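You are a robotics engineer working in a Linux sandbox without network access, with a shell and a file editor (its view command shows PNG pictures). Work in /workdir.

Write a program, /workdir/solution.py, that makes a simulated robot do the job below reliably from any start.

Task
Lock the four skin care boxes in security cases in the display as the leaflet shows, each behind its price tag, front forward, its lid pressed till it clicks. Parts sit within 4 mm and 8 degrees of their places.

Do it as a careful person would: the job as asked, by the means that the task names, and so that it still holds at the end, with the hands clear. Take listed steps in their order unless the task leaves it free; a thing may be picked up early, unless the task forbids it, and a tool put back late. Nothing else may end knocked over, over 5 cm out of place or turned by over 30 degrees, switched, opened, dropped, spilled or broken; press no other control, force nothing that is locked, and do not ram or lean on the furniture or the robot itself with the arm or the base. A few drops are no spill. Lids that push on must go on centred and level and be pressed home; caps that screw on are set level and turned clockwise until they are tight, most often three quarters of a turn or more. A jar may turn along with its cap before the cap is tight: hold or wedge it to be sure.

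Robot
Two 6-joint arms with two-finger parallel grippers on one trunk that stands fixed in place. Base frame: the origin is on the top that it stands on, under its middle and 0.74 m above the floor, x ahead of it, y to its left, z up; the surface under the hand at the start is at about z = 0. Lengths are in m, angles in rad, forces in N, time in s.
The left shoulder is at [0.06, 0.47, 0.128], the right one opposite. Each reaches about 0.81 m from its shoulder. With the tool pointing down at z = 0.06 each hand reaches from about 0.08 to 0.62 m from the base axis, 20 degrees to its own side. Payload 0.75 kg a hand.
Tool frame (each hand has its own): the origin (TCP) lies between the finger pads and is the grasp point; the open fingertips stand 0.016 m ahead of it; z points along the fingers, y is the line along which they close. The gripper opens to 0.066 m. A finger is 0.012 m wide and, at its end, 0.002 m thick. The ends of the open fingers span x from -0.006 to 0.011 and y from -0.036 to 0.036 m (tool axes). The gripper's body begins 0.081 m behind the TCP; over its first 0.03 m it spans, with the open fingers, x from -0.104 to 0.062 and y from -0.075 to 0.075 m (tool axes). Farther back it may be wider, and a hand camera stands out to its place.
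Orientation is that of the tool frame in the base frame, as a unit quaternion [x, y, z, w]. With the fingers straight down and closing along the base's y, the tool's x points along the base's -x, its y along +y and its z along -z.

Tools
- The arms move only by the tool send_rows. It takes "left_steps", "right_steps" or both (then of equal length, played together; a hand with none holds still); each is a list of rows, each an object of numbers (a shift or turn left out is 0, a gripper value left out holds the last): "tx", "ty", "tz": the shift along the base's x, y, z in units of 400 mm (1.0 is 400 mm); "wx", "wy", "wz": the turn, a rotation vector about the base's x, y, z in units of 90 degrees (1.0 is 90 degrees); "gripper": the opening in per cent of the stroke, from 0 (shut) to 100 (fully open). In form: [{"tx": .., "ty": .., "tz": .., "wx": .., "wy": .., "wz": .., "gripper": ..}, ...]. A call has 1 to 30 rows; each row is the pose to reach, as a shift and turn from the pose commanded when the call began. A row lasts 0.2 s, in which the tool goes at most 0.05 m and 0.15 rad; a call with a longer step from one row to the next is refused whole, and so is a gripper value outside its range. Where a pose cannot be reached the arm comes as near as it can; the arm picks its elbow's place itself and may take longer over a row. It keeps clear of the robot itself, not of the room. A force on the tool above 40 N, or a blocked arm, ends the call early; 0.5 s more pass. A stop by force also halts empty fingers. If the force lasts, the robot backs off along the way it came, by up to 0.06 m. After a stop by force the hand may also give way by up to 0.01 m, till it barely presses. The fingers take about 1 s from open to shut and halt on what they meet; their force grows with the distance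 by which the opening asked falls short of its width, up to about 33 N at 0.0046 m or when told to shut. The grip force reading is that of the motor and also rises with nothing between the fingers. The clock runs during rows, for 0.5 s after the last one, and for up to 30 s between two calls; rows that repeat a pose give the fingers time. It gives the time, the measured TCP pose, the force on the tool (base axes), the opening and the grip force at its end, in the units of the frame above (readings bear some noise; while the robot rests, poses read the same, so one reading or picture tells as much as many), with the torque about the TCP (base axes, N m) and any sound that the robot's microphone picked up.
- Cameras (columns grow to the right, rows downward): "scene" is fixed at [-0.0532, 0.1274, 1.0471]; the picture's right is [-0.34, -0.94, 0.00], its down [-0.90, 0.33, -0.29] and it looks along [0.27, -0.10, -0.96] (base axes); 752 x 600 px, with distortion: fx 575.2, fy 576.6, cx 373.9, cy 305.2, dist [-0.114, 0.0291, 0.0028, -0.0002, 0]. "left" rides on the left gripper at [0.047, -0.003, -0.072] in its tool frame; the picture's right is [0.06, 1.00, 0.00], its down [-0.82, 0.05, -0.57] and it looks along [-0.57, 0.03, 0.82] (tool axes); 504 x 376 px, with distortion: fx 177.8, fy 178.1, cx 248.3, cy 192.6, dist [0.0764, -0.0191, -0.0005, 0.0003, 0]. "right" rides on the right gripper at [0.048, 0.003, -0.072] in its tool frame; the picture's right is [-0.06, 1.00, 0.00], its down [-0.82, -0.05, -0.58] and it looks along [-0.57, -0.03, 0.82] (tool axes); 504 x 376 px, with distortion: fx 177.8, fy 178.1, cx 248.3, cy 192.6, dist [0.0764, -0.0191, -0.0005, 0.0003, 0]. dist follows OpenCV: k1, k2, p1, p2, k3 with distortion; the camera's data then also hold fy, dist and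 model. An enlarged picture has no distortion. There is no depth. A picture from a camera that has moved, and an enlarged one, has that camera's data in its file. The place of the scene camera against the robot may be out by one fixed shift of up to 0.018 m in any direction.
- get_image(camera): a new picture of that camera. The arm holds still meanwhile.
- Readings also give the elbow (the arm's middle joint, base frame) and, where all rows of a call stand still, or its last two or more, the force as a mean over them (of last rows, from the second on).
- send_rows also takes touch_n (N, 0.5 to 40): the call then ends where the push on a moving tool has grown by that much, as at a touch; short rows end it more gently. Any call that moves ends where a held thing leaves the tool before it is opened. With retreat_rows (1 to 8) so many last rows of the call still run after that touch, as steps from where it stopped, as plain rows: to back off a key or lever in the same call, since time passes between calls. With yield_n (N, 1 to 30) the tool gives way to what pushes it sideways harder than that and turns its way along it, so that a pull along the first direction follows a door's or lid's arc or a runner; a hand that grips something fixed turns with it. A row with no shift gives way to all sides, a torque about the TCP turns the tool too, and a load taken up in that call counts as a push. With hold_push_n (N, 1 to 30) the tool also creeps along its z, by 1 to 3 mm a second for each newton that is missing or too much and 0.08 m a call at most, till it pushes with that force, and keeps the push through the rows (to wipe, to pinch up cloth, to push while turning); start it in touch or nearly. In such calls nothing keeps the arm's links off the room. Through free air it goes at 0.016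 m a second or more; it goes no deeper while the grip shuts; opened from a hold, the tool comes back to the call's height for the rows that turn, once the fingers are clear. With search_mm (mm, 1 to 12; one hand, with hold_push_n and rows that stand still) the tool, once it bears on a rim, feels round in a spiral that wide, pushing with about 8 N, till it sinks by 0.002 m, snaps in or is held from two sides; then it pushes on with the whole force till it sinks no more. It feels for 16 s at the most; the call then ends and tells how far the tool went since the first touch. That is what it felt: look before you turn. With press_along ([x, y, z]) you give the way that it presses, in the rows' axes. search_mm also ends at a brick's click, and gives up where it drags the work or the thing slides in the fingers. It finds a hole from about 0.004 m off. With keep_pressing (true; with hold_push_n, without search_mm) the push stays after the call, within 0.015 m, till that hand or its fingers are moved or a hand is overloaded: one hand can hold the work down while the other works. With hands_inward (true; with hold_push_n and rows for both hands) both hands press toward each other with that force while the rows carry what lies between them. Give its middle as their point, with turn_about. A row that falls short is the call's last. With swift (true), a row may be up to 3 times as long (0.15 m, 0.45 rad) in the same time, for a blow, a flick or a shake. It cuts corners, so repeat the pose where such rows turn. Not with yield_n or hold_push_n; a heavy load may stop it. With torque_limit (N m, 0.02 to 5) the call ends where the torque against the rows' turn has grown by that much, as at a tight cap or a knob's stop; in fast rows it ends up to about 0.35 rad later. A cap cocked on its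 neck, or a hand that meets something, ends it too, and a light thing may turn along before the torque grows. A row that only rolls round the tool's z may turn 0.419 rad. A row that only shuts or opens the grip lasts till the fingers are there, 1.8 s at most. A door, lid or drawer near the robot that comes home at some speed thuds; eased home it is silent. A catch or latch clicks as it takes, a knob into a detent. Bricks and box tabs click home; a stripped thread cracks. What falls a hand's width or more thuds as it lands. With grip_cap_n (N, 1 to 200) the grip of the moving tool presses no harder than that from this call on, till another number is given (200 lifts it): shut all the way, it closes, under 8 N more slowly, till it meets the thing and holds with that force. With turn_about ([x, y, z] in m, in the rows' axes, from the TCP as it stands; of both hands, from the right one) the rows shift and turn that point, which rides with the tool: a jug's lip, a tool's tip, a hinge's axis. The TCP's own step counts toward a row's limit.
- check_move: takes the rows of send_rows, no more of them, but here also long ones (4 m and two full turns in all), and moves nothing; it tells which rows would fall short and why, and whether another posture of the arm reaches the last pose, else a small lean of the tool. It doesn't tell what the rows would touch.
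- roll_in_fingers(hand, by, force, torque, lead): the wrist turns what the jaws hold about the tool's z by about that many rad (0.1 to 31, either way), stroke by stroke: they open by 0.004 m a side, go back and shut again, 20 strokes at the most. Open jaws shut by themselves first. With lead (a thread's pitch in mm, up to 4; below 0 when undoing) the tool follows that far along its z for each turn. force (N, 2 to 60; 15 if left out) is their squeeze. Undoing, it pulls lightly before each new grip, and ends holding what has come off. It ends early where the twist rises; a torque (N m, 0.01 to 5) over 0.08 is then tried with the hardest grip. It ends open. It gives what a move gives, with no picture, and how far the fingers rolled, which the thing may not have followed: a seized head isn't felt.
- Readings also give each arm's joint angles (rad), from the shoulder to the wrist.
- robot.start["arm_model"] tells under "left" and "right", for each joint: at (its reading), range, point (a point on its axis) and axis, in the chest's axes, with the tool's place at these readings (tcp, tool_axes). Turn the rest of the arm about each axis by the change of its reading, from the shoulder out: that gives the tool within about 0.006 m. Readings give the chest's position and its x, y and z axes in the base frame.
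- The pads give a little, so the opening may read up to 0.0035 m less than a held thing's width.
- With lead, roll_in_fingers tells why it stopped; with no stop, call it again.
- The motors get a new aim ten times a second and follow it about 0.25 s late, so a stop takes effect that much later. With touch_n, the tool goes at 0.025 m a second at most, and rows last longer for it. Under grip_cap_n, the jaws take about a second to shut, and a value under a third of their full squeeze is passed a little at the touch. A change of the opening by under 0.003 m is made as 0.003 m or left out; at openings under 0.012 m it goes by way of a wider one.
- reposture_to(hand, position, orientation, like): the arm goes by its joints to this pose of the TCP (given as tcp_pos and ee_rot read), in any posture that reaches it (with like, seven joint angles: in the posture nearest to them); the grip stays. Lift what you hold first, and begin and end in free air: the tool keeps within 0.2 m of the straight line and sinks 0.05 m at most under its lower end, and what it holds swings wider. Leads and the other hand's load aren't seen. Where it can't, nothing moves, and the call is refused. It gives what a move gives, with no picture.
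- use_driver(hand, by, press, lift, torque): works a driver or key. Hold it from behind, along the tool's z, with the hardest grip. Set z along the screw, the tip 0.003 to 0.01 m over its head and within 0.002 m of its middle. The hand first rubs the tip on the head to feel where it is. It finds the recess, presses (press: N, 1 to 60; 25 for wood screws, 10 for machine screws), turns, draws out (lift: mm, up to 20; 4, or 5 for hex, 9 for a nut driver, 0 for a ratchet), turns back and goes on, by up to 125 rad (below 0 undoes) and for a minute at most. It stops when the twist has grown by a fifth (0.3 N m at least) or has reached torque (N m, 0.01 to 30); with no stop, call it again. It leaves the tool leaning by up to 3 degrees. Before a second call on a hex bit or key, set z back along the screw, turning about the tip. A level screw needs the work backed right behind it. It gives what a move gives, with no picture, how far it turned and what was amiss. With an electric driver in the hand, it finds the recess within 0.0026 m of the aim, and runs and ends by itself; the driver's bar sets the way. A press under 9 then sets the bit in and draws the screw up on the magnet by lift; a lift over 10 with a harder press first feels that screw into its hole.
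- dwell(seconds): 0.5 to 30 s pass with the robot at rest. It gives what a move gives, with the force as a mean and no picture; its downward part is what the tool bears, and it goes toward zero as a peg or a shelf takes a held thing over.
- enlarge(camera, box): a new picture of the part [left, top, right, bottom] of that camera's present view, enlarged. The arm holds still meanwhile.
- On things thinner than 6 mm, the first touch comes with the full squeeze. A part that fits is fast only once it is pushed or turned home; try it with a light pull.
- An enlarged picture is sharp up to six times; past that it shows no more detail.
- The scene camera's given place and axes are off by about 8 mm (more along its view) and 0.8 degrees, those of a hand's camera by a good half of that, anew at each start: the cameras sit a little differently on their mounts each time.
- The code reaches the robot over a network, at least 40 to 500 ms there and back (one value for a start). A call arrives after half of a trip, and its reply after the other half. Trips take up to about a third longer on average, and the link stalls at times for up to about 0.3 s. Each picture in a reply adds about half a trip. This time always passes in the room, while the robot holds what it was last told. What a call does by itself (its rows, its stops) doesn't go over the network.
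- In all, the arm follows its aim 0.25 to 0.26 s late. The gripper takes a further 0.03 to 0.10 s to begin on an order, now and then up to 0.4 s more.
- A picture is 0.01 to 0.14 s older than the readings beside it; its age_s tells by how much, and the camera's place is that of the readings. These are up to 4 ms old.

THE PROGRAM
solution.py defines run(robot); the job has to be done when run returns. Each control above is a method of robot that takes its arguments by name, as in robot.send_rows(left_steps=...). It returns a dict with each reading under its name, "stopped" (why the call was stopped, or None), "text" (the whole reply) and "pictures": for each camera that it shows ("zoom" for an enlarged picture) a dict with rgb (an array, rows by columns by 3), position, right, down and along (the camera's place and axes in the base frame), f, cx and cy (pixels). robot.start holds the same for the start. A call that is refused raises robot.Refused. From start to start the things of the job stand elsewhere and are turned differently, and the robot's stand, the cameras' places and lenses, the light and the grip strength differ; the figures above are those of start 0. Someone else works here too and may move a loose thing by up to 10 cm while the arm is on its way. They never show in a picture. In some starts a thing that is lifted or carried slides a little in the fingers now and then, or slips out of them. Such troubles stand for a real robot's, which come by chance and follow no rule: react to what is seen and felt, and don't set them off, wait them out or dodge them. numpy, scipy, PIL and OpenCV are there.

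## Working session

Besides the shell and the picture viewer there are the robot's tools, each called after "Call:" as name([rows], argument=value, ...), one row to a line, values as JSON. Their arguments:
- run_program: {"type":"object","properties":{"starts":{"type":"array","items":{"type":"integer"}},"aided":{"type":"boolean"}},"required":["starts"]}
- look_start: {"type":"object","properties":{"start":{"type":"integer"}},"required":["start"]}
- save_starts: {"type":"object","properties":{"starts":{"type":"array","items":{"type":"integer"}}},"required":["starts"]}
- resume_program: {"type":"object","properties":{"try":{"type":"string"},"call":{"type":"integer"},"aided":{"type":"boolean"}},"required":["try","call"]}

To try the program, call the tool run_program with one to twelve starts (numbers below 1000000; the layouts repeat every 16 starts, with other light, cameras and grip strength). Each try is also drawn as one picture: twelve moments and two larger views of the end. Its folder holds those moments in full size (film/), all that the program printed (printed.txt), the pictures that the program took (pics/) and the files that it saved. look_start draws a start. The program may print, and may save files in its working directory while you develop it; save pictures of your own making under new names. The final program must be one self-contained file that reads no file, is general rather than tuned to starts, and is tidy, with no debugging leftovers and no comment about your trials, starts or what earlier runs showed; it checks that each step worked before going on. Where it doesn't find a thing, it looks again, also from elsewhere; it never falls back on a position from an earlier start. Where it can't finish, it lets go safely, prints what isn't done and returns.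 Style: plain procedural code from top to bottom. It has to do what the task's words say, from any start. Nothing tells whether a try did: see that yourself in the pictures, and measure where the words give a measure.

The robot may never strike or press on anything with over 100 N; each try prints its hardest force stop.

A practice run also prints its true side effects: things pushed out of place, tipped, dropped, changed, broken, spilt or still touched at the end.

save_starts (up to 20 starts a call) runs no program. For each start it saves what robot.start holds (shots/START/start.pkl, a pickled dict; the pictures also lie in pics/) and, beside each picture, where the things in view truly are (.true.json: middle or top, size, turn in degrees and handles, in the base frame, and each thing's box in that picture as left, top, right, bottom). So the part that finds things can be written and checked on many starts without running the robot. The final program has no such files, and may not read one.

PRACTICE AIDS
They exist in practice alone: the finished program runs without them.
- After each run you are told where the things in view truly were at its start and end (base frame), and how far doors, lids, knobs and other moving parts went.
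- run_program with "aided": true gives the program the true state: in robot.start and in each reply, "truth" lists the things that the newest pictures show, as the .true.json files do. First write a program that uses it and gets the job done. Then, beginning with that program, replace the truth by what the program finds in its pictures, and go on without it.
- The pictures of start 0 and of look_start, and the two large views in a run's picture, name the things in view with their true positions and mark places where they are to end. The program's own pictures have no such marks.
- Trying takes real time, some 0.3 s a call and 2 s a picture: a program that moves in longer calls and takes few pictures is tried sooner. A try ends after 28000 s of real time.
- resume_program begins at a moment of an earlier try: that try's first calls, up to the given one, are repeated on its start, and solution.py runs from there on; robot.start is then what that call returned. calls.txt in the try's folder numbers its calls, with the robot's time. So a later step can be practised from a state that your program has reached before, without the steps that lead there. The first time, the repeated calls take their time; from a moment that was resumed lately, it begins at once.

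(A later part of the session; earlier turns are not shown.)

```bash
cd /workdir; cat src/60_act*; cat src/90_main*
```

```text
# ---------------------------------------------------------------- moving among the things

def other_hand(hand):
    return HANDS[1 - HANDS.index(hand)]


def glide(job, hand, T, speed=0.06):
    """Straight to a true pose nearby."""
    follow(job, hand, timed(hand, straight(job, hand, tool_now(job, hand), T), speed))


def travel(job, hand, T, opening=None, lowest=0.0):
    """To a true pose, over whatever stands between."""
    arm, width = job[hand], max(job["reply"][hand + "_width"], opening or 0)
    moving = carrying(arm["load"], arm["grip"], width) if arm["load"] else hand_blocks(width)
    legs = route(job, hand, tool_now(job, hand), T, moving, obstacles(job), lowest)
    if legs is None:
        raise Trouble("no clear way for the %s arm" % hand)
    arm["parked"] = False
    if legs:
        follow(job, hand, np.concatenate([timed(hand, leg, 0.17) for leg in legs]), opening)


def parking(hand):
    side = np.sign(SHOULDER[hand][1])
    return pose((0.14, 0.7 * side, 0.3), rot_z(1.2 * side) @ rot_y(np.pi))


def park(job, hand):
    """Out of the way of the other arm and of the scene camera."""
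    if not job[hand]["parked"]:
        try:
            travel(job, hand, parking(hand), lowest=0.2)
        except Trouble:
            now = tool_now(job, hand)
            glide(job, hand, shifted(now, UP * max(0, 0.2 - now[2, 3])))
            job[hand]["synced"] = False
    if not job[hand]["synced"]:
        reposture(job, hand, parking(hand))
    job[hand]["parked"] = True


def set_opening(job, hand, opening):
    send(job, hand, [job[hand]["command"]], opening)
    return job["reply"][hand + "_width"]


def grasping(job, hand, width):
    """Shut the fingers and tell whether they stop at this width."""
    return -4.5 * MM < set_opening(job, hand, 0) - width < 2 * MM


def see(job, hand, thing):
    """Look, and make sure that a thing is where it is thought to be."""
    if not look(job, hand, [thing]) or not confirmed(thing):
        lose(job, thing)
        raise Trouble("the %s is not seen where it was" % thing["kind"])


# ---------------------------------------------------------------- taking and setting down

STIFFNESS = np.array([90.0, 190.0, 190.0, 20.0, 35.0, 10.0])
FINGERTIPS = np.array([(-6, 0, 17), (11, 0, 17)]) * MM


def pick(job, plan):
    hand, thing, grip, width = plan["hand"], plan["thing"], plan["grip"], plan["width"]
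    arm = job[hand]
    arm["opening"] = min(STROKE, width + 0.02)
    park(job, other_hand(hand))
    rise = hover_rise(thing, thing["pose"] @ grip)
    for _ in range(4):
        unsure = doubt_at(job, hand, joints_for(job, hand, thing["pose"] @ grip)) > 3.5 * MM
        travel(job, hand, shifted(thing["pose"] @ grip, UP * (rise + 0.04 * unsure)), arm["opening"])
        see(job, hand, thing)
        miss = offset(tool_now(job, hand), shifted(thing["pose"] @ grip, UP * rise))
        if norm(miss[:3]) < 4 * MM and norm(miss[3:]) < 3 * DEG:
            break
    for speed in (0.09, 0.06, 0.06):
        glide(job, hand, thing["pose"] @ grip, speed)
        see(job, hand, thing)
        miss = offset(tool_now(job, hand), thing["pose"] @ grip)
        if norm(miss[:3]) < 2.5 * MM and norm(miss[3:]) < 2 * DEG:
            break
    if norm(miss[:3]) > 6 * MM or not grasping(job, hand, width):
        arm["failed"].append(thing["pose"] @ grip)
        raise Trouble("the fingers did not close on the " + thing["kind"])
    thing.update(held=True, slot=None, regrip=False, clicked=False)
    along_pads = [1, 0, 1] * (inverse(thing["pose"] @ grip) @ tool_now(job, hand))[:3, 3]
    arm.update(load=thing, grip=grip @ pose(along_pads), width=width)


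def see_load(job, plan):
    """Look at the held thing and at its slot; where it has slid in the fingers, make sure that the plan still works."""
    hand, thing, parts = plan["hand"], plan["thing"], in_slot(job, plan["slot"])
    placed = look(job, hand, [thing, display_of(job)] + parts)
    if not confirmed(thing) or not placed and plan["slot"] is not None:
        raise Trouble("the %s is not seen in the fingers and over its place" % thing["kind"])
    slide = offset(job[hand]["grip"], plan["grip"])
    if norm(slide[:3]) > 5 * MM or norm(slide[3:]) > 4 * DEG:
        plan["grip"] = job[hand]["grip"]
        if not with_goals(job, [plan], [plan["goal"]], 0.02, obstacles(job, parts), most_lean(thing["kind"], plan["slot"])):
            raise Trouble("the %s slid in the fingers" % thing["kind"])


def seat_of(job, plan):
    """The planned goal, moved to where the slot's case truly stands."""
    goal = plan["goal"]
    for case in in_slot(job, plan["slot"])[:1]:
        nominal = goal_pose(job, case["kind"], plan["slot"])
        d = min((offset(case["pose"] @ S, nominal) for S in symmetries(case["kind"])), key=lambda d: abs(d[5]))
        goal = nudged(goal, d * [1, 1, 0, 0, 0, 1])
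    return goal


def foot_gap(job, plan, height):
    """The nudge that takes the held thing's foot to this height over its seat, and how far its corners are out sideways."""
    thing, wanted = plan["thing"], shifted(seat_of(job, plan), UP * height)
    half = SIZE[thing["kind"]] / 2
    foot, corners = pose(-UP * half[2]), rectangle(0, 0, -half[2], half[0], half[1])
    return offset(wanted @ foot, thing["pose"] @ foot), norm((place(thing["pose"], corners) - place(wanted, corners))[:, :2]).max()


def trim(job, hand, gap):
    """Close a small sideways gap of the load's foot by the waist and the wrist alone, which have little friction."""
    q, load, free = joints_now(job, hand), job[hand]["load"], [0, 3, 4, 5]
    foot = place(load["pose"], -UP * SIZE[load["kind"]][2] / 2)
    J = lever(foot - tool_now(job, hand)[:3, 3]) @ jacobian(hand, q)
    allowed = np.array([0.3 * MM, 0.3 * MM, 5 * MM, 0.8 * DEG, 0.8 * DEG, 0.4 * DEG])
    q[free] += np.linalg.lstsq(J[:, free] / allowed[:, None], gap / allowed, rcond=None)[0]
    follow(job, hand, [q])


def enter(job, plan, entry, within):
    """Line the held thing up just over the height at which it meets its seat's rim, and take it in."""
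    hand, kind, over = plan["hand"], plan["thing"]["kind"], entry + 5 * MM
    glide(job, hand, shifted(seat_of(job, plan), UP * over) @ job[hand]["grip"])
    for _ in range(10):
        see_load(job, plan)
        gap, sideways = foot_gap(job, plan, over)
        near = -4.5 * MM < gap[2] < 4 * MM and norm(gap[3:5]) < 2.2 * DEG and sideways < 5 * MM
        if sideways < within and (near or gap[2] > 0) or gap[2] > 7.5 * MM and sideways < 2.5 * MM:
            break
        if near:
            trim(job, hand, gap)
        else:
            glide(job, hand, shifted(seat_of(job, plan), UP * over) @ job[hand]["grip"])
        within += 0.15 * MM
    else:
        raise Trouble("the %s does not line up with its place" % kind)
    for _ in range(2):
        glide(job, hand, shifted(tool_now(job, hand), foot_gap(job, plan, entry - 5 * MM)[0][:3]), 0.03)
        see_load(job, plan)
        gap, sideways = foot_gap(job, plan, entry - 5 * MM)
        if gap[2] > -4 * MM and sideways < 4 * MM:
            return
    raise Trouble("the %s does not go in" % kind)


def press(job, hand):
    """Push straight down, harder by steps, till the lid clicks.  The joints give like springs."""
    lid, rest = job[hand]["load"], job[hand]["command"]
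    give, aim, felt = jacobian(hand, joints_now(job, hand))[2] / STIFFNESS, 0.0, 0.0
    while not lid["clicked"] and felt < 36 and aim < 70:
        aim += np.clip(0.45 * (35 - felt), 2.5, 14)
        send(job, hand, [tool_pose(hand, joint_angles(hand, rest) - give * share) for share in (aim - 2, aim, aim, aim)])
        felt = job["reply"][hand + "_force"][2]
    send(job, hand, [rest, rest])
    if not lid["clicked"]:
        raise Trouble("the lid did not click")


def let_go(job, hand, T, slot):
    """Open the fingers, take the load to rest at this pose, and rise from it."""
    arm, thing = job[hand], job[hand]["load"]
    opening = min(STROKE, arm["width"] + 0.012)
    if set_opening(job, hand, opening) < opening - 5 * MM and thing["kind"] in BOXES and slot is not None:
        raise Trouble("the fingers are hemmed in")
    doubt = 0 if slot is not None else doubt_at(job, hand, joints_now(job, hand))
    thing.update(held=False, pose=T, cov=resting(1.2 + doubt / MM, 2), slot=slot, tumbled=not upright(T) or unread(thing) and thing.get("tumbled"))
    arm["load"] = None
    now = tool_now(job, hand)
    glide(job, hand, shifted(now, UP * hover_rise(thing, now)), 0.12)


def lock(job, plan):
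    """Take a lid down over its box and press it home.  Once it has clicked, nothing but letting go is left."""
    hand, lid = plan["hand"], plan["thing"]
    try:
        enter(job, plan, entry_depth(lid["kind"], plan["slot"]), 1.2 * MM)
        enter(job, plan, LID_OVERLAP, 0.8 * MM)
        press(job, hand)
    except Trouble:
        if not lid["clicked"]:
            raise
        if tool_now(job, hand)[2, 3] > (seat_of(job, plan) @ job[hand]["grip"])[2, 3] + 4 * MM:
            glide(job, hand, seat_of(job, plan) @ job[hand]["grip"], 0.03)


def put(job, plan):
    hand, thing, slot = plan["hand"], plan["thing"], plan["slot"]
    arm, kind = job[hand], thing["kind"]
    entry = 0 if slot is None else entry_depth(kind, slot)
    travel(job, hand, shifted(plan["goal"], UP * (entry + 0.015)) @ arm["grip"])
    see_load(job, plan)
    if slot is None:
        glide(job, hand, plan["goal"] @ arm["grip"], 0.04)
    elif "lid" in kind:
        lock(job, plan)
    else:
        enter(job, plan, entry, 1.2 * MM)
        seat = seat_of(job, plan)
        rim = seat[2, 3] - SIZE[kind][2] / 2 + entry
        tips = place(seat @ arm["grip"], FINGERTIPS)[:, 2].min()
        glide(job, hand, shifted(seat, UP * max(0.7 * MM, rim + 11 * MM - tips)) @ arm["grip"])
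    let_go(job, hand, seat_of(job, plan), slot)
    if not look(job, hand, [thing]) or thing["support"] < 0.5:
        thing["missed"] = True
        raise Trouble("the %s is not seen where it was set down" % kind)


# ---------------------------------------------------------------- the job

MOST_FAILURES = 8


def begin(robot):
    """Clear the scene camera's view, find the things and calibrate the hands."""
    job = dict(robot=robot, reply=robot.start, things=[])
    for hand in HANDS:
        job[hand] = dict(errors=np.zeros(len(ERROR_SIZE)), doubt=np.diag(ERROR_SIZE ** 2), looked_at=np.zeros(6),
                         load=None, opening=STROKE, lag_up=LAG_UP.copy(), lag_down=LAG_DOWN.copy(), parked=True, failed=[])
        reposture(job, hand, parking(hand))
    first_survey(job)
    for hand in HANDS:
        at_start, picture = dict(job, reply=robot.start), prepare(robot.start["pictures"][hand])
        given = inverse(reading(at_start, hand)) @ picture["given"]
        mounts = [camera_mount(picture, given)]
        if mounts[0][0] < 0.8:
            mounts.append(camera_mount(picture_of(job, hand), given))
        job[hand]["mount"] = max(mounts, key=lambda mount: mount[0])[1]
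        look(at_start, hand, picture=picture)
    return job


def next_pairs(job):
    """The parts to move next, each with a slot that lacks it: a held one, a fallen one, else those of the first step that isn't finished."""
    loose = [thing for thing in parts_among(on_table(job)) if thing.get("slot") is None and thing.get("failures", 0) < MOST_FAILURES]
    strays = [thing for thing in loose if thing.get("tumbled") and thing.get("failures", 0) < 4]
    for thing in [thing for thing in job["things"] if thing.get("held")] + [thing for thing in strays if not upright(thing["pose"])]:
        return [(thing, slot) for slot in range(len(POCKETS)) if thing["kind"] in lacking(job, slot)]
    pairs = [(thing, slot) for slot in range(len(POCKETS)) for thing in loose if lacking(job, slot)[:1] == [thing["kind"]]]
    pairs = [(thing, slot) for thing, slot in pairs if len(in_slot(job, slot)) == min(len(in_slot(job, other)) for _, other in pairs)]
    return [pair for pair in pairs if among(pair[0], strays)] or pairs


def recover(job):
    """After a step that failed: rise clear, and find out what the hands hold and where the things are."""
    for hand in HANDS:
        arm, load = job[hand], job[hand]["load"]
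        if load and not grasping(job, hand, arm["width"]):
            load.update(pose=tool_now(job, hand) @ inverse(arm["grip"]), held=False, lost=True, tumbled=True)
            arm["load"] = load = None
        if not arm["parked"]:
            if not load:
                set_opening(job, hand, max(job["reply"][hand + "_width"], arm["opening"]))
            now = tool_now(job, hand)
            glide(job, hand, shifted(now, UP * max(0.01, 0.16 - now[2, 3])))
            if load:
                if not arm["synced"]:
                    reposture(job, hand, reading(job, hand))
                look(job, hand)
                return
    for _ in range(3 * ("display" not in absent(job))):
        survey(job)
        if check_by_hand(job):
            break
    hunt(job)


def work(job):
    """Move part after part; after any trouble, and once at the end, look everything over."""
    robot, troubled, checked = job["robot"], bool(absent(job)), False
    for _ in range(70):
        thing = None
        try:
            if troubled or any(other.get("missed") for other in on_table(job)):
                recover(job)
            pairs = [] if "display" in absent(job) else next_pairs(job)
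            if not pairs and checked:
                return
            troubled = checked = not pairs
            for thing, _ in pairs:
                if unread(thing) and not thing.get("held"):
                    go_round(job, thing)
            if pairs:
                thing = pairs[0][0]
                plan = plan_move(job, pairs)
                thing = plan["thing"]
                if not thing.get("held"):
                    pick(job, plan)
                put(job, plan)
                thing["failures"] = thing.get("failures", 0) + (not plan.get("helps", True))
        except (Trouble, robot.Refused):
            troubled = True
            if thing:
                thing["failures"] = thing.get("failures", 0) + 1
                thing["regrip"] = thing.get("held", False) and thing["failures"] % 3 == 0


def clear_hand(job, hand):
    """Set what a hand still holds down on the nearest free spot, as it hangs, and take the hand away."""
    arm, load = job[hand], job[hand]["load"]
    if load:
        T, spots = tool_now(job, hand) @ inverse(arm["grip"]), free_spots(job, load)[0]
        goal = pose(spots[norm(spots - T[:3, 3]).argmin()] + UP * half_height(load["kind"], T), T[:3, :3])
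        travel(job, hand, shifted(goal, UP * 0.02) @ arm["grip"])
        glide(job, hand, goal @ arm["grip"], 0.03)
        let_go(job, hand, goal, None)
    park(job, hand)


def run(robot):
    job = begin(robot)
    work(job)
    for hand in HANDS:
        try:
            clear_hand(job, hand)
        except (Trouble, robot.Refused) as trouble:
            print("Not done: the %s hand is not clear (%s)." % (hand, trouble))
    for slot, (_, _, box) in enumerate(POCKETS):
        for kind in lacking(job, slot):
            print("Not done: the %s is not in its place behind the %s tag." % (kind, box))
    if not any(lacking(job, slot) for slot in range(len(POCKETS))):
        print("All four boxes are locked in their cases.")
```

```bash
cd /workdir; cat src/70_find*; cat dev/harness.py
```

```text
# ---------------------------------------------------------------- looking again

HEADINGS = np.arange(8) * np.pi / 4


def visit(job, point, headings, back, height, focus=()):
    """Take the hand that gets there best to where its camera looks at a point from one of these headings."""
    views = [(hand, pose(point * [1, 1, 0] + rot_z(a) @ (back, 0, height), rot_z(a) @ rot_x(np.pi))) for hand in HANDS for a in headings]
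    views = [(hand, T) for hand, T in views if room(joints_for(job, hand, T)) > 0.06
             and clearance([T], hand_blocks(STROKE), obstacles(job)) > 0.02 and let_near(job, hand, T, 10 * MM)]
    if not views:
        return None
    hand, T = max(views, key=lambda view: min(room(joints_for(job, *view)), 0.5) - 0.1 * job[view[0]]["parked"])
    park(job, other_hand(hand))
    travel(job, hand, T, STROKE, height)
    look(job, hand, focus)
    return hand


def go_round(job, thing):
    """Look at a thing from its sides till its print or its knob tells which way round it is."""
    T, kind = thing["pose"], thing["kind"]
    axes = [2] if "lid" in kind else [1, 0] if SIZE[kind][0] == SIZE[kind][1] else [1]
    sides = [np.arctan2(sign * T[1, i], sign * T[0, i]) for sign in (-1, 1) for i in axes]
    for (turn, height), side in itertools.product(((0, 0.15), (0.6, 0.15), (-0.6, 0.15), (0, 0.2)), sides):
        if unread(thing) and not thing.get("missed"):
            visit(job, thing["pose"][:3, 3], [side + turn], 0.1, height, [thing])
    if thing.get("missed") or unread(thing) and thing.get("failures", 0) < 2:
        raise Trouble("it is not seen which way round the %s is" % kind)


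def absent(job):
    """The kinds of the things whose place isn't known, one entry a thing."""
    there = [thing["kind"] for thing in job["things"] if not thing.get("lost")]
    return [kind for kind in COUNT if kind != "leaflet" for _ in range(COUNT[kind] - there.count(kind))]


def uncovered(job):
    """The parts that lie loose or uppermost in their slot."""
    return [thing for thing in parts_among(on_table(job)) if thing.get("slot") is None or in_slot(job, thing["slot"])[-1] is thing]


def lose(job, thing):
    """A thing is not where it was thought to be.  What was under it in its slot has to be looked at again."""
    slot = thing.get("slot")
    thing.update(lost=True, missed=False, slot=None, tumbled=thing.get("tumbled") or slot is not None)
    for other in in_slot(job, slot)[-1:]:
        other["missed"] = True


def take_in(job, thing, found):
    """Enter where a thing was found.  One that has fallen truly into its place may stay there."""
    lose(job, thing)
    before, kind, T = dict(thing), thing["kind"], found["pose"]
    tumbled = not upright(T) or "case" not in kind and (before["tumbled"] or "lid" in kind)
    thing.update(pose=T, cov=found["cov"] + resting(1, 1), lost=False, read=False, tumbled=tumbled)
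    for slot in seats_for(job, kind) if "pose" in before else ():
        goal = goal_pose(job, kind, slot)
        d = offset(turned_like(T, goal, kind), goal)
        if "case" in kind:
            seated = norm(d[:2]) < 2.5 * MM and abs(d[2]) < 4 * MM and norm(d[3:]) < 3 * DEG
        elif kind in BOXES:
            seated = kind in parts_of(slot) and before.get("read") and norm(offset(before["pose"], goal)[3:]) < 25 * DEG
        else:
            seated = before.get("clicked")
        if seated and norm(d[:2]) < 4 * MM and abs(d[2]) < 7 * MM and norm(d[3:]) < 7 * DEG:
            thing.update(pose=goal, slot=slot, read=True, tumbled=False)
            in_slot(job, slot)[-2:][0]["missed"] = False


def check_in_scene(job, picture, thing):
    """See whether the scene camera shows a thing where it is thought to be; where that isn't plain, enlarge."""
    others, outline = on_table(without(job, thing)), silhouettes(picture, job["scene"]["pose"], [thing], 0)
    _, (new,) = fit([picture], job["scene"], [dict(thing, cov=resting(1, 1.5))], (2, 2), others)
    if (new["support"] < 0.8 or thing.get("missed")) and (outline & robot_cover(job, picture)).sum() < 0.3 * outline.sum():
        zoom = enlarged(job, picture, thing["pose"][:3, 3], 4.5)
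        _, (new,) = fit([zoom], job["scene"], [dict(thing, cov=thing["cov"] + resting(3, 4))], (10, 7, 4, 3, 2), others)
        if new["seen"] > 20:
            thing["missed"] = new["support"] < (0.45 if over_display(job, thing["pose"][:3, 3]) else 0.65)
        if new["seen"] > 20 and not thing["missed"] and thing.get("slot") is None:
            thing.update(pose=new["pose"], cov=new["cov"] + resting(1.5, 1))


def examine(job, thing, fits):
    """Have a hand camera look at the likeliest fit from the far side, and rate all the fits anew."""
    before, point = dict(thing), fits[0]["pose"][:3, 3]
    away, height = np.arctan2(*(point - job["scene"]["pose"][:3, 3])[1::-1]), max(0.16, point[2] + 0.11)
    try:
        thing.update(pose=fits[0]["pose"], lost=False, missed=True, slot=None)
        hand = visit(job, point, away + HEADINGS[:5] - np.pi / 2, 0.08, height) or visit(job, point, HEADINGS, 0.02, height + 0.04)
        if hand:
            fits = [cross_checked(without(job, thing), job[hand]["picture"], job[hand]["eye"], guess) for guess in fits]
            park(job, hand)
    finally:
        thing.update(pose=before["pose"], lost=before.get("lost"), missed=before.get("missed"), slot=before.get("slot"))
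    return sorted(fits, key=lambda found: -found["merit"])


def find_again(job, picture, thing):
    """Search the scene camera's picture for a thing, and make sure of it from a second side."""
    fits = fits_in_scene(without(job, thing), picture, thing["kind"], 0.8 if thing.get("failures", 0) < 3 else 2)
    fits = examine(job, thing, fits) if fits else []
    if fits and fits[0]["merit"] > 0.55:
        take_in(job, thing, fits[0])
        read(fits[0]["zoom"], job["scene"]["pose"], thing, on_table(job))


def survey(job):
    """Check the things in the scene camera's picture, and search it for those that are no longer where they were."""
    for hand in HANDS:
        park(job, hand)
    picture = picture_of(job, "scene")
    for thing in uncovered(job):
        check_in_scene(job, picture, thing)
    for thing in sorted(job["things"], key=lambda thing: not thing.get("lost")):
        if thing.get("missed") and not thing.get("lost"):
            check_in_scene(job, picture, thing)
        if thing.get("missed") or thing.get("lost"):
            find_again(job, picture, thing)


def check_by_hand(job):
    """Have a hand camera look at the things that are in doubt.  True if they are all there."""
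    doubted = [thing for thing in on_table(job) if thing.get("missed")]
    for thing in doubted:
        hand = visit(job, thing["pose"][:3, 3], HEADINGS, 0.02, 0.19, [thing])
        thing["missed"] = False
        if not (hand and confirmed(thing)) if thing.get("slot") is None else hand and thing["seen"] > 15 and thing["support"] < 0.35:
            lose(job, thing)
    return not any(thing.get("lost") for thing in doubted)


def hunt(job):
    """Search with the hand cameras for what the scene camera doesn't show, first where it was last."""
    places = [thing["pose"][:3, 3] for thing in job["things"] if thing.get("lost")]
    places += [np.array([x, y * side, 0]) for x, y in ((0.14, 0.15), (0.32, 0.1), (0.26, 0.34), (0.42, 0.28), (0.25, 0.5)) for side in (1, -1)]
    for point in places:
        hand = visit(job, point, HEADINGS, 0.02, 0.19) if absent(job) else None
        fallen = any(thing.get("lost") and thing.get("tumbled") for thing in job["things"])
        for found in search(job[hand]["picture"], job[hand]["eye"], absent(job), on_table(job), fallen) if hand else ():
            lost = [thing for thing in job["things"] if thing.get("lost") and thing["kind"] == found["kind"]]
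            if found["merit"] > 0.65:
                thing = lost[0] if lost else dict(kind=found["kind"])
                job["things"] += [] if lost else [thing]
                take_in(job, thing, found)


# ================= development harness
import pickle, time, traceback, os, sys
np.set_printoptions(precision=3,suppress=True,linewidth=170)
_LOG=open('log.txt','w'); _N=[0]; _JOB=[None]
def log(*a): print(*a,file=_LOG); _LOG.flush()
def fmt(d): return '['+' '.join('%5.1f'%v for v in d[:3]/MM)+' |'+' '.join('%5.2f'%v for v in d[3:]/DEG)+']'
def _draw(picture,camera,things,scale=2,gain=1.3):
    im=np.clip(picture['rgb']*gain,0,255).astype(np.uint8)[:,:,::-1].copy()
    im[picture['free']==0]=im[picture['free']==0]//2+np.array([60,0,0],np.uint8)
    im=cv2.resize(im,None,fx=scale,fy=scale,interpolation=cv2.INTER_CUBIC)
    for t in things:
        e=visible_edges(picture,camera,t,things)
        if len(e['uv'])==0: continue
        d,tr=edge_points(picture,e,2)
        for u,dd,w in zip(e['uv'],d,tr):
            cv2.circle(im,tuple(np.rint(((u+0.5)*scale-0.5)*16).astype(int)),18,(0,255,0) if w>0.3 and abs(dd)<1.2 else (0,0,255),-1,cv2.LINE_AA,4)
    return im
LIMIT=globals().get('LIMIT',700); SEED=globals().get('SEED',0); INJECT=globals().get('INJECT',0); MOST_DROPS=globals().get('MOST_DROPS',3)
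class _Rec:
    def __init__(s,r): s._r=r; s.start=r.start; s.Refused=r.Refused; s.n=0; s.moves=[]; s.truth=None; s.asked=0; s.drop=None; s.rng=np.random.default_rng(int(r.start['pictures']['scene']['rgb'][::7,::7].sum())+SEED); s.drops=0
    def __getattr__(s,name):
        def call(**kw):
            s.n+=1
            s.asked+=name=='check_move'
            if s.n-s.asked>LIMIT or s.asked>1500: raise RuntimeError('call limit')
            dropping=None
            if s.drop and name=='send_rows' and s.drop['hand']+'_steps' in kw and len(kw[s.drop['hand']+'_steps'])>1:
                key=s.drop['hand']+'_steps'; rows=kw[key]
                if s.drop['rows']<len(rows) or s.drop.get('force'):
                    k=min(s.drop['rows'],len(rows)-1); kw={key:rows[:k]+[dict(x,gripper=min(100,100*(s.drop['width']+0.004)/STROKE)) for x in (rows[k:]+rows[-1:]*2)[:3]]}
                    dropping=key; s.drop=None; s.drops+=1; log('  INJECT drop in row',k,'of',len(rows))
                else: s.drop['rows']-=len(rows)
            try:
                r=getattr(s._r,name)(**kw)
                if dropping: s.n+=1; r=dict(s._r.send_rows(**{dropping:[dict(gripper=0)]}),stopped='injected: the held thing left the tool')
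            except s.Refused as e: log('  REFUSED',name,str(e)[:200]); raise
            if 'clock' in r and 'left_tcp_pos' in r:
                s.clock=r['clock']; s.moves.append((s.n,name,kw,{k:v for k,v in r.items() if k not in('pictures','truth')}))
                extra=[l for l in r['text'].split('\n') if l.split(':')[0] not in r or 'heard' in l or 'out of reach' in l]
                if r.get('stopped') or extra: log('   #%d t=%.0f'%(s.n,r['clock']),name,'STOPPED' if r.get('stopped') else '',r.get('stopped') or '',' / '.join(extra)[:400])
            if r.get('truth'): s.truth=r['truth']
            s.last=r
            return r
        return call
def _wrap(name,before=None,after=None):
    f=globals()[name]
    def g(*a,**k):
        c=before(*a,**k) if before else None
        r=f(*a,**k)
        if after: after(c,r,*a,**k)
        return r
    globals()[name]=g
def _state(job): return {k:({a:b for a,b in v.items() if a!='picture'} if k in HANDS else v) for k,v in job.items() if k not in('robot','reply','bare')}|dict(reply={k:v for k,v in job['reply'].items() if k!='pictures'})
def _look0(job,hand,focus=(),picture=None,**k):
    _JOB[0]=job; return job[hand]['errors'],pickle.dumps(_state(job)),job[hand].get('grip'),time.process_time()
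def _look1(c,ok,job,hand,focus=(),picture=None,**k):
    _N[0]+=1; arm=job[hand]; R=job['robot']; os.makedirs('looks',exist_ok=True)
    things=on_table(job)+([arm['load']] if arm['load'] else [])
    s='  L%03d #%d t=%.0f %s %s %.1fs arm%s'%(_N[0],R.n,job['reply']['clock'],hand[0],'ok' if ok else 'FAIL',time.process_time()-c[3],fmt(offset(tool_now(job,hand),true_tool(hand,joints_now(job,hand),c[0]))))
    if arm['load']:
        s+=' inhand'+fmt(offset(inverse(arm['grip']),inverse(c[2])))
        if _GOAL: s+=' goal'+fmt(offset(arm['load']['pose'],seat_of(job,_GOAL[0])))
    s+=' '+' '.join('%s%s:%.2f/%.0f'%('*' if t.get('held') else '',''.join(w[0] for w in t['kind'].split()),t['support'],t['seen']) for t in things if t.get('seen',0)>3)
    log(s)
    cv2.imwrite('looks/%03d.jpg'%_N[0],_draw(arm['picture'],arm['eye']['pose'],things))
    P=arm['picture']; pickle.dump((c[1],hand,dict({k:P[k] for k in('free','f','centre','given','barrel')},rgb=P['rgb'].astype(np.float16)),[[i for i,t in enumerate(job['things']) if t is f][0] for f in focus],getattr(R,'truth',None)),open('looks/%03d.pkl'%_N[0],'wb'))
_wrap('look',_look0,_look1)
_GOAL=[]
def _pick0(job,plan,*a,**k):
    _GOAL[:]=[]; t=plan['thing']; R=job['robot']
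    log('PICK #%d t=%.0f'%(R.n,job['reply']['clock']),t['kind'],t['pose'][:3,3],plan['hand'],'tilt %.0f cost %.1f'%(np.degrees(np.arcsin((t['pose']@plan['grip'])[2,0])),plan['cost']),'DETOUR %s'%plan['goal'][:3,3] if plan['slot'] is None else 'slot %d'%plan['slot'],'read' if t.get('read') else '')
    pickle.dump(_state(job),open('state_%03d.pkl'%R.n,'wb'))
def _pick1(c,r,job,plan,*a,**k):
    R=job['robot']; log('  gripped %.1f force %.0f'%(job['reply'][plan['hand']+'_width']/MM,job['reply'][plan['hand']+'_grip_force']))
    if plan.get('drop') or R.rng.random()<INJECT and R.drops<MOST_DROPS:
        R.drop=dict(hand=plan['hand'],width=plan['width'],rows=int(R.rng.integers(2,6) if R.rng.random()<0.35 else R.rng.integers(5,26)),force=plan.get('drop')==2)
_wrap('pick',_pick0,_pick1)
_wrap('let_go',lambda job,*a,**k: setattr(job['robot'],'drop',None))
def _put0(job,plan): _GOAL[:]=[plan]
def _put1(c,r,job,plan): log('  PUT slot',plan['slot'],fmt(offset(plan['thing']['pose'],plan['goal'])))
_wrap('put',_put0,_put1)
def _press1(c,r,job,hand):
    out=[]
    for n,name,kw,r in job['robot'].moves:
        if n>c:
            W=rot_z(joint_angles(hand,reading(dict(reply=r),hand))[0]); out.append('%s%s'%(np.round(np.array(r[hand+'_force'])@W).astype(int),'*'*('heard' in r)))
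    log('  PRESS',*out)
_wrap('press',lambda job,hand: job['robot'].n,_press1)
def _things(job): return ' '.join('%s%s(%.0f,%.0f,%.0f)%s'%(''.join(w[0] for w in t['kind'].split()),'' if upright(t['pose']) else '~',*(t['pose'][:3,3]/MM),''.join('!'+k for k in('lost','missed') if t.get(k))) for t in job['things'] if t['kind'] not in('leaflet',))
def _survey0(job):
    _JOB[0]=job; pickle.dump(_state(job),open('survey_%03d.pkl'%job['robot'].n,'wb')); return time.process_time()
_wrap('survey',_survey0,lambda c,r,job: log('SURVEY #%d %.1fs'%(job['robot'].n,time.process_time()-c),_things(job),absent(job)))
_wrap('first_survey',None,lambda c,r,job: log('FIRST',_things(job),absent(job)))
_wrap('visit',lambda job,point,h,*a,**k: log('VISIT #%d'%job['robot'].n,point))
_NAMES={'tall case':'tall security case','wide case':'wide security case','tall lid':'tall lock lid','wide lid':'wide lock lid'}
def _err(R,f):
    same=[u for u in R.truth or [] if u['name']==_NAMES.get(f['kind'],f['kind']+' box')]
    u=min(same,key=lambda u:norm(f['pose'][:3,3]-u['centre']),default=None)
    return '' if u is None else 'err%s/%s'%(np.round((f['pose'][:3,3]-u['centre'])/MM).astype(int),u.get('tilt',0))
def _f(R,f): return 'm%.2f z%.0f t%.0f%s %s'%(f['merit'],f['pose'][2,3]/MM,np.degrees(np.arccos(np.clip(f['pose'][2,2],-1,1))),'a'*bool(f.get('aslant')),_err(R,f))
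_wrap('take_in',None,lambda c,r,job,t,f: log('  FOUND',f['kind'],f['pose'][:3,3],_f(job['robot'],f),'slot',t['slot']))
_K=[0]
def _crop(P,cam,things,c,s):
    uv,dp=project(P,cam,c); r=int(0.075*P['f']/dp*s)
    return cv2.resize(cv2.getRectSubPix(_draw(P,cam,things,s,1.4),(2*r,2*r),tuple(map(float,uv*s))),(300,300),interpolation=cv2.INTER_AREA)
def _fits1(c,fits,job,picture,kind,enough):
    R=job['robot']; _K[0]+=1; os.makedirs('finds',exist_ok=True)
    log('  FITS%d %s %.0fs'%(_K[0],kind,time.process_time()-c),' | '.join(_f(R,f) for f in fits[:3]))
    cv2.imwrite('finds/%02d_scene.jpg'%_K[0],np.where(unexplained(job,picture)[...,None]>0,np.uint8([255,0,255]),np.clip(picture['rgb']*1.3,0,255).astype(np.uint8)[:,:,::-1]))
    if fits: cv2.imwrite('finds/%02d_fit.jpg'%_K[0],_crop(fits[0]['zoom'],job['scene']['pose'],fits[:1]+on_table(job),fits[0]['pose'][:3,3],1))
_wrap('fits_in_scene',lambda *a: time.process_time(),_fits1)
def _cross1(c,f,job,picture,camera,guess):
    c=f['merit']; log('    cross',_f(job['robot'],guess),'->',_f(job['robot'],f))
    if c>_K[-1]*(len(_K)>1): cv2.imwrite('finds/%02d_hand.jpg'%_K[0],_crop(picture,camera['pose'],[f]+on_table(job),f['pose'][:3,3],3)); _K[1:]=[c]
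_wrap('cross_checked',None,_cross1)
_wrap('examine',lambda *a: _K.__delitem__(slice(1,None)))
_wrap('present_grip',lambda p,arm: time.process_time(),lambda c,r,p,arm: log('  SLID %.1fs'%(time.process_time()-c),fmt(offset(inverse(r),inverse(arm['grip'])))) if r is not arm['grip'] else None)
_wrap('plan_move',lambda *a: time.process_time(),lambda c,r,*a: log('  planned in %.1fs'%(time.process_time()-c)) if time.process_time()-c>4 else None)
_T=Trouble.__init__
_TR=[]
def _trouble(s,*a): log('  TROUBLE',*a); _TR.append(str(a[0])[:60]); _T(s,*a)
Trouble.__init__=_trouble
_run=run
def run(robot):
    R=_Rec(robot)
    try: _run(R)
    except Exception: tb='\n'.join(l[:150] for l in traceback.format_exc().split('\n') if l.strip(' ^~')); print('CRASH',tb[-300:]); log(tb)
    print(len(_TR),'troubles',_TR[:4])
    pickle.dump(R.moves,open('moves.pkl','wb'))
    if _JOB[0]: pickle.dump(_state(_JOB[0]),open('state_end.pkl','wb'))
```

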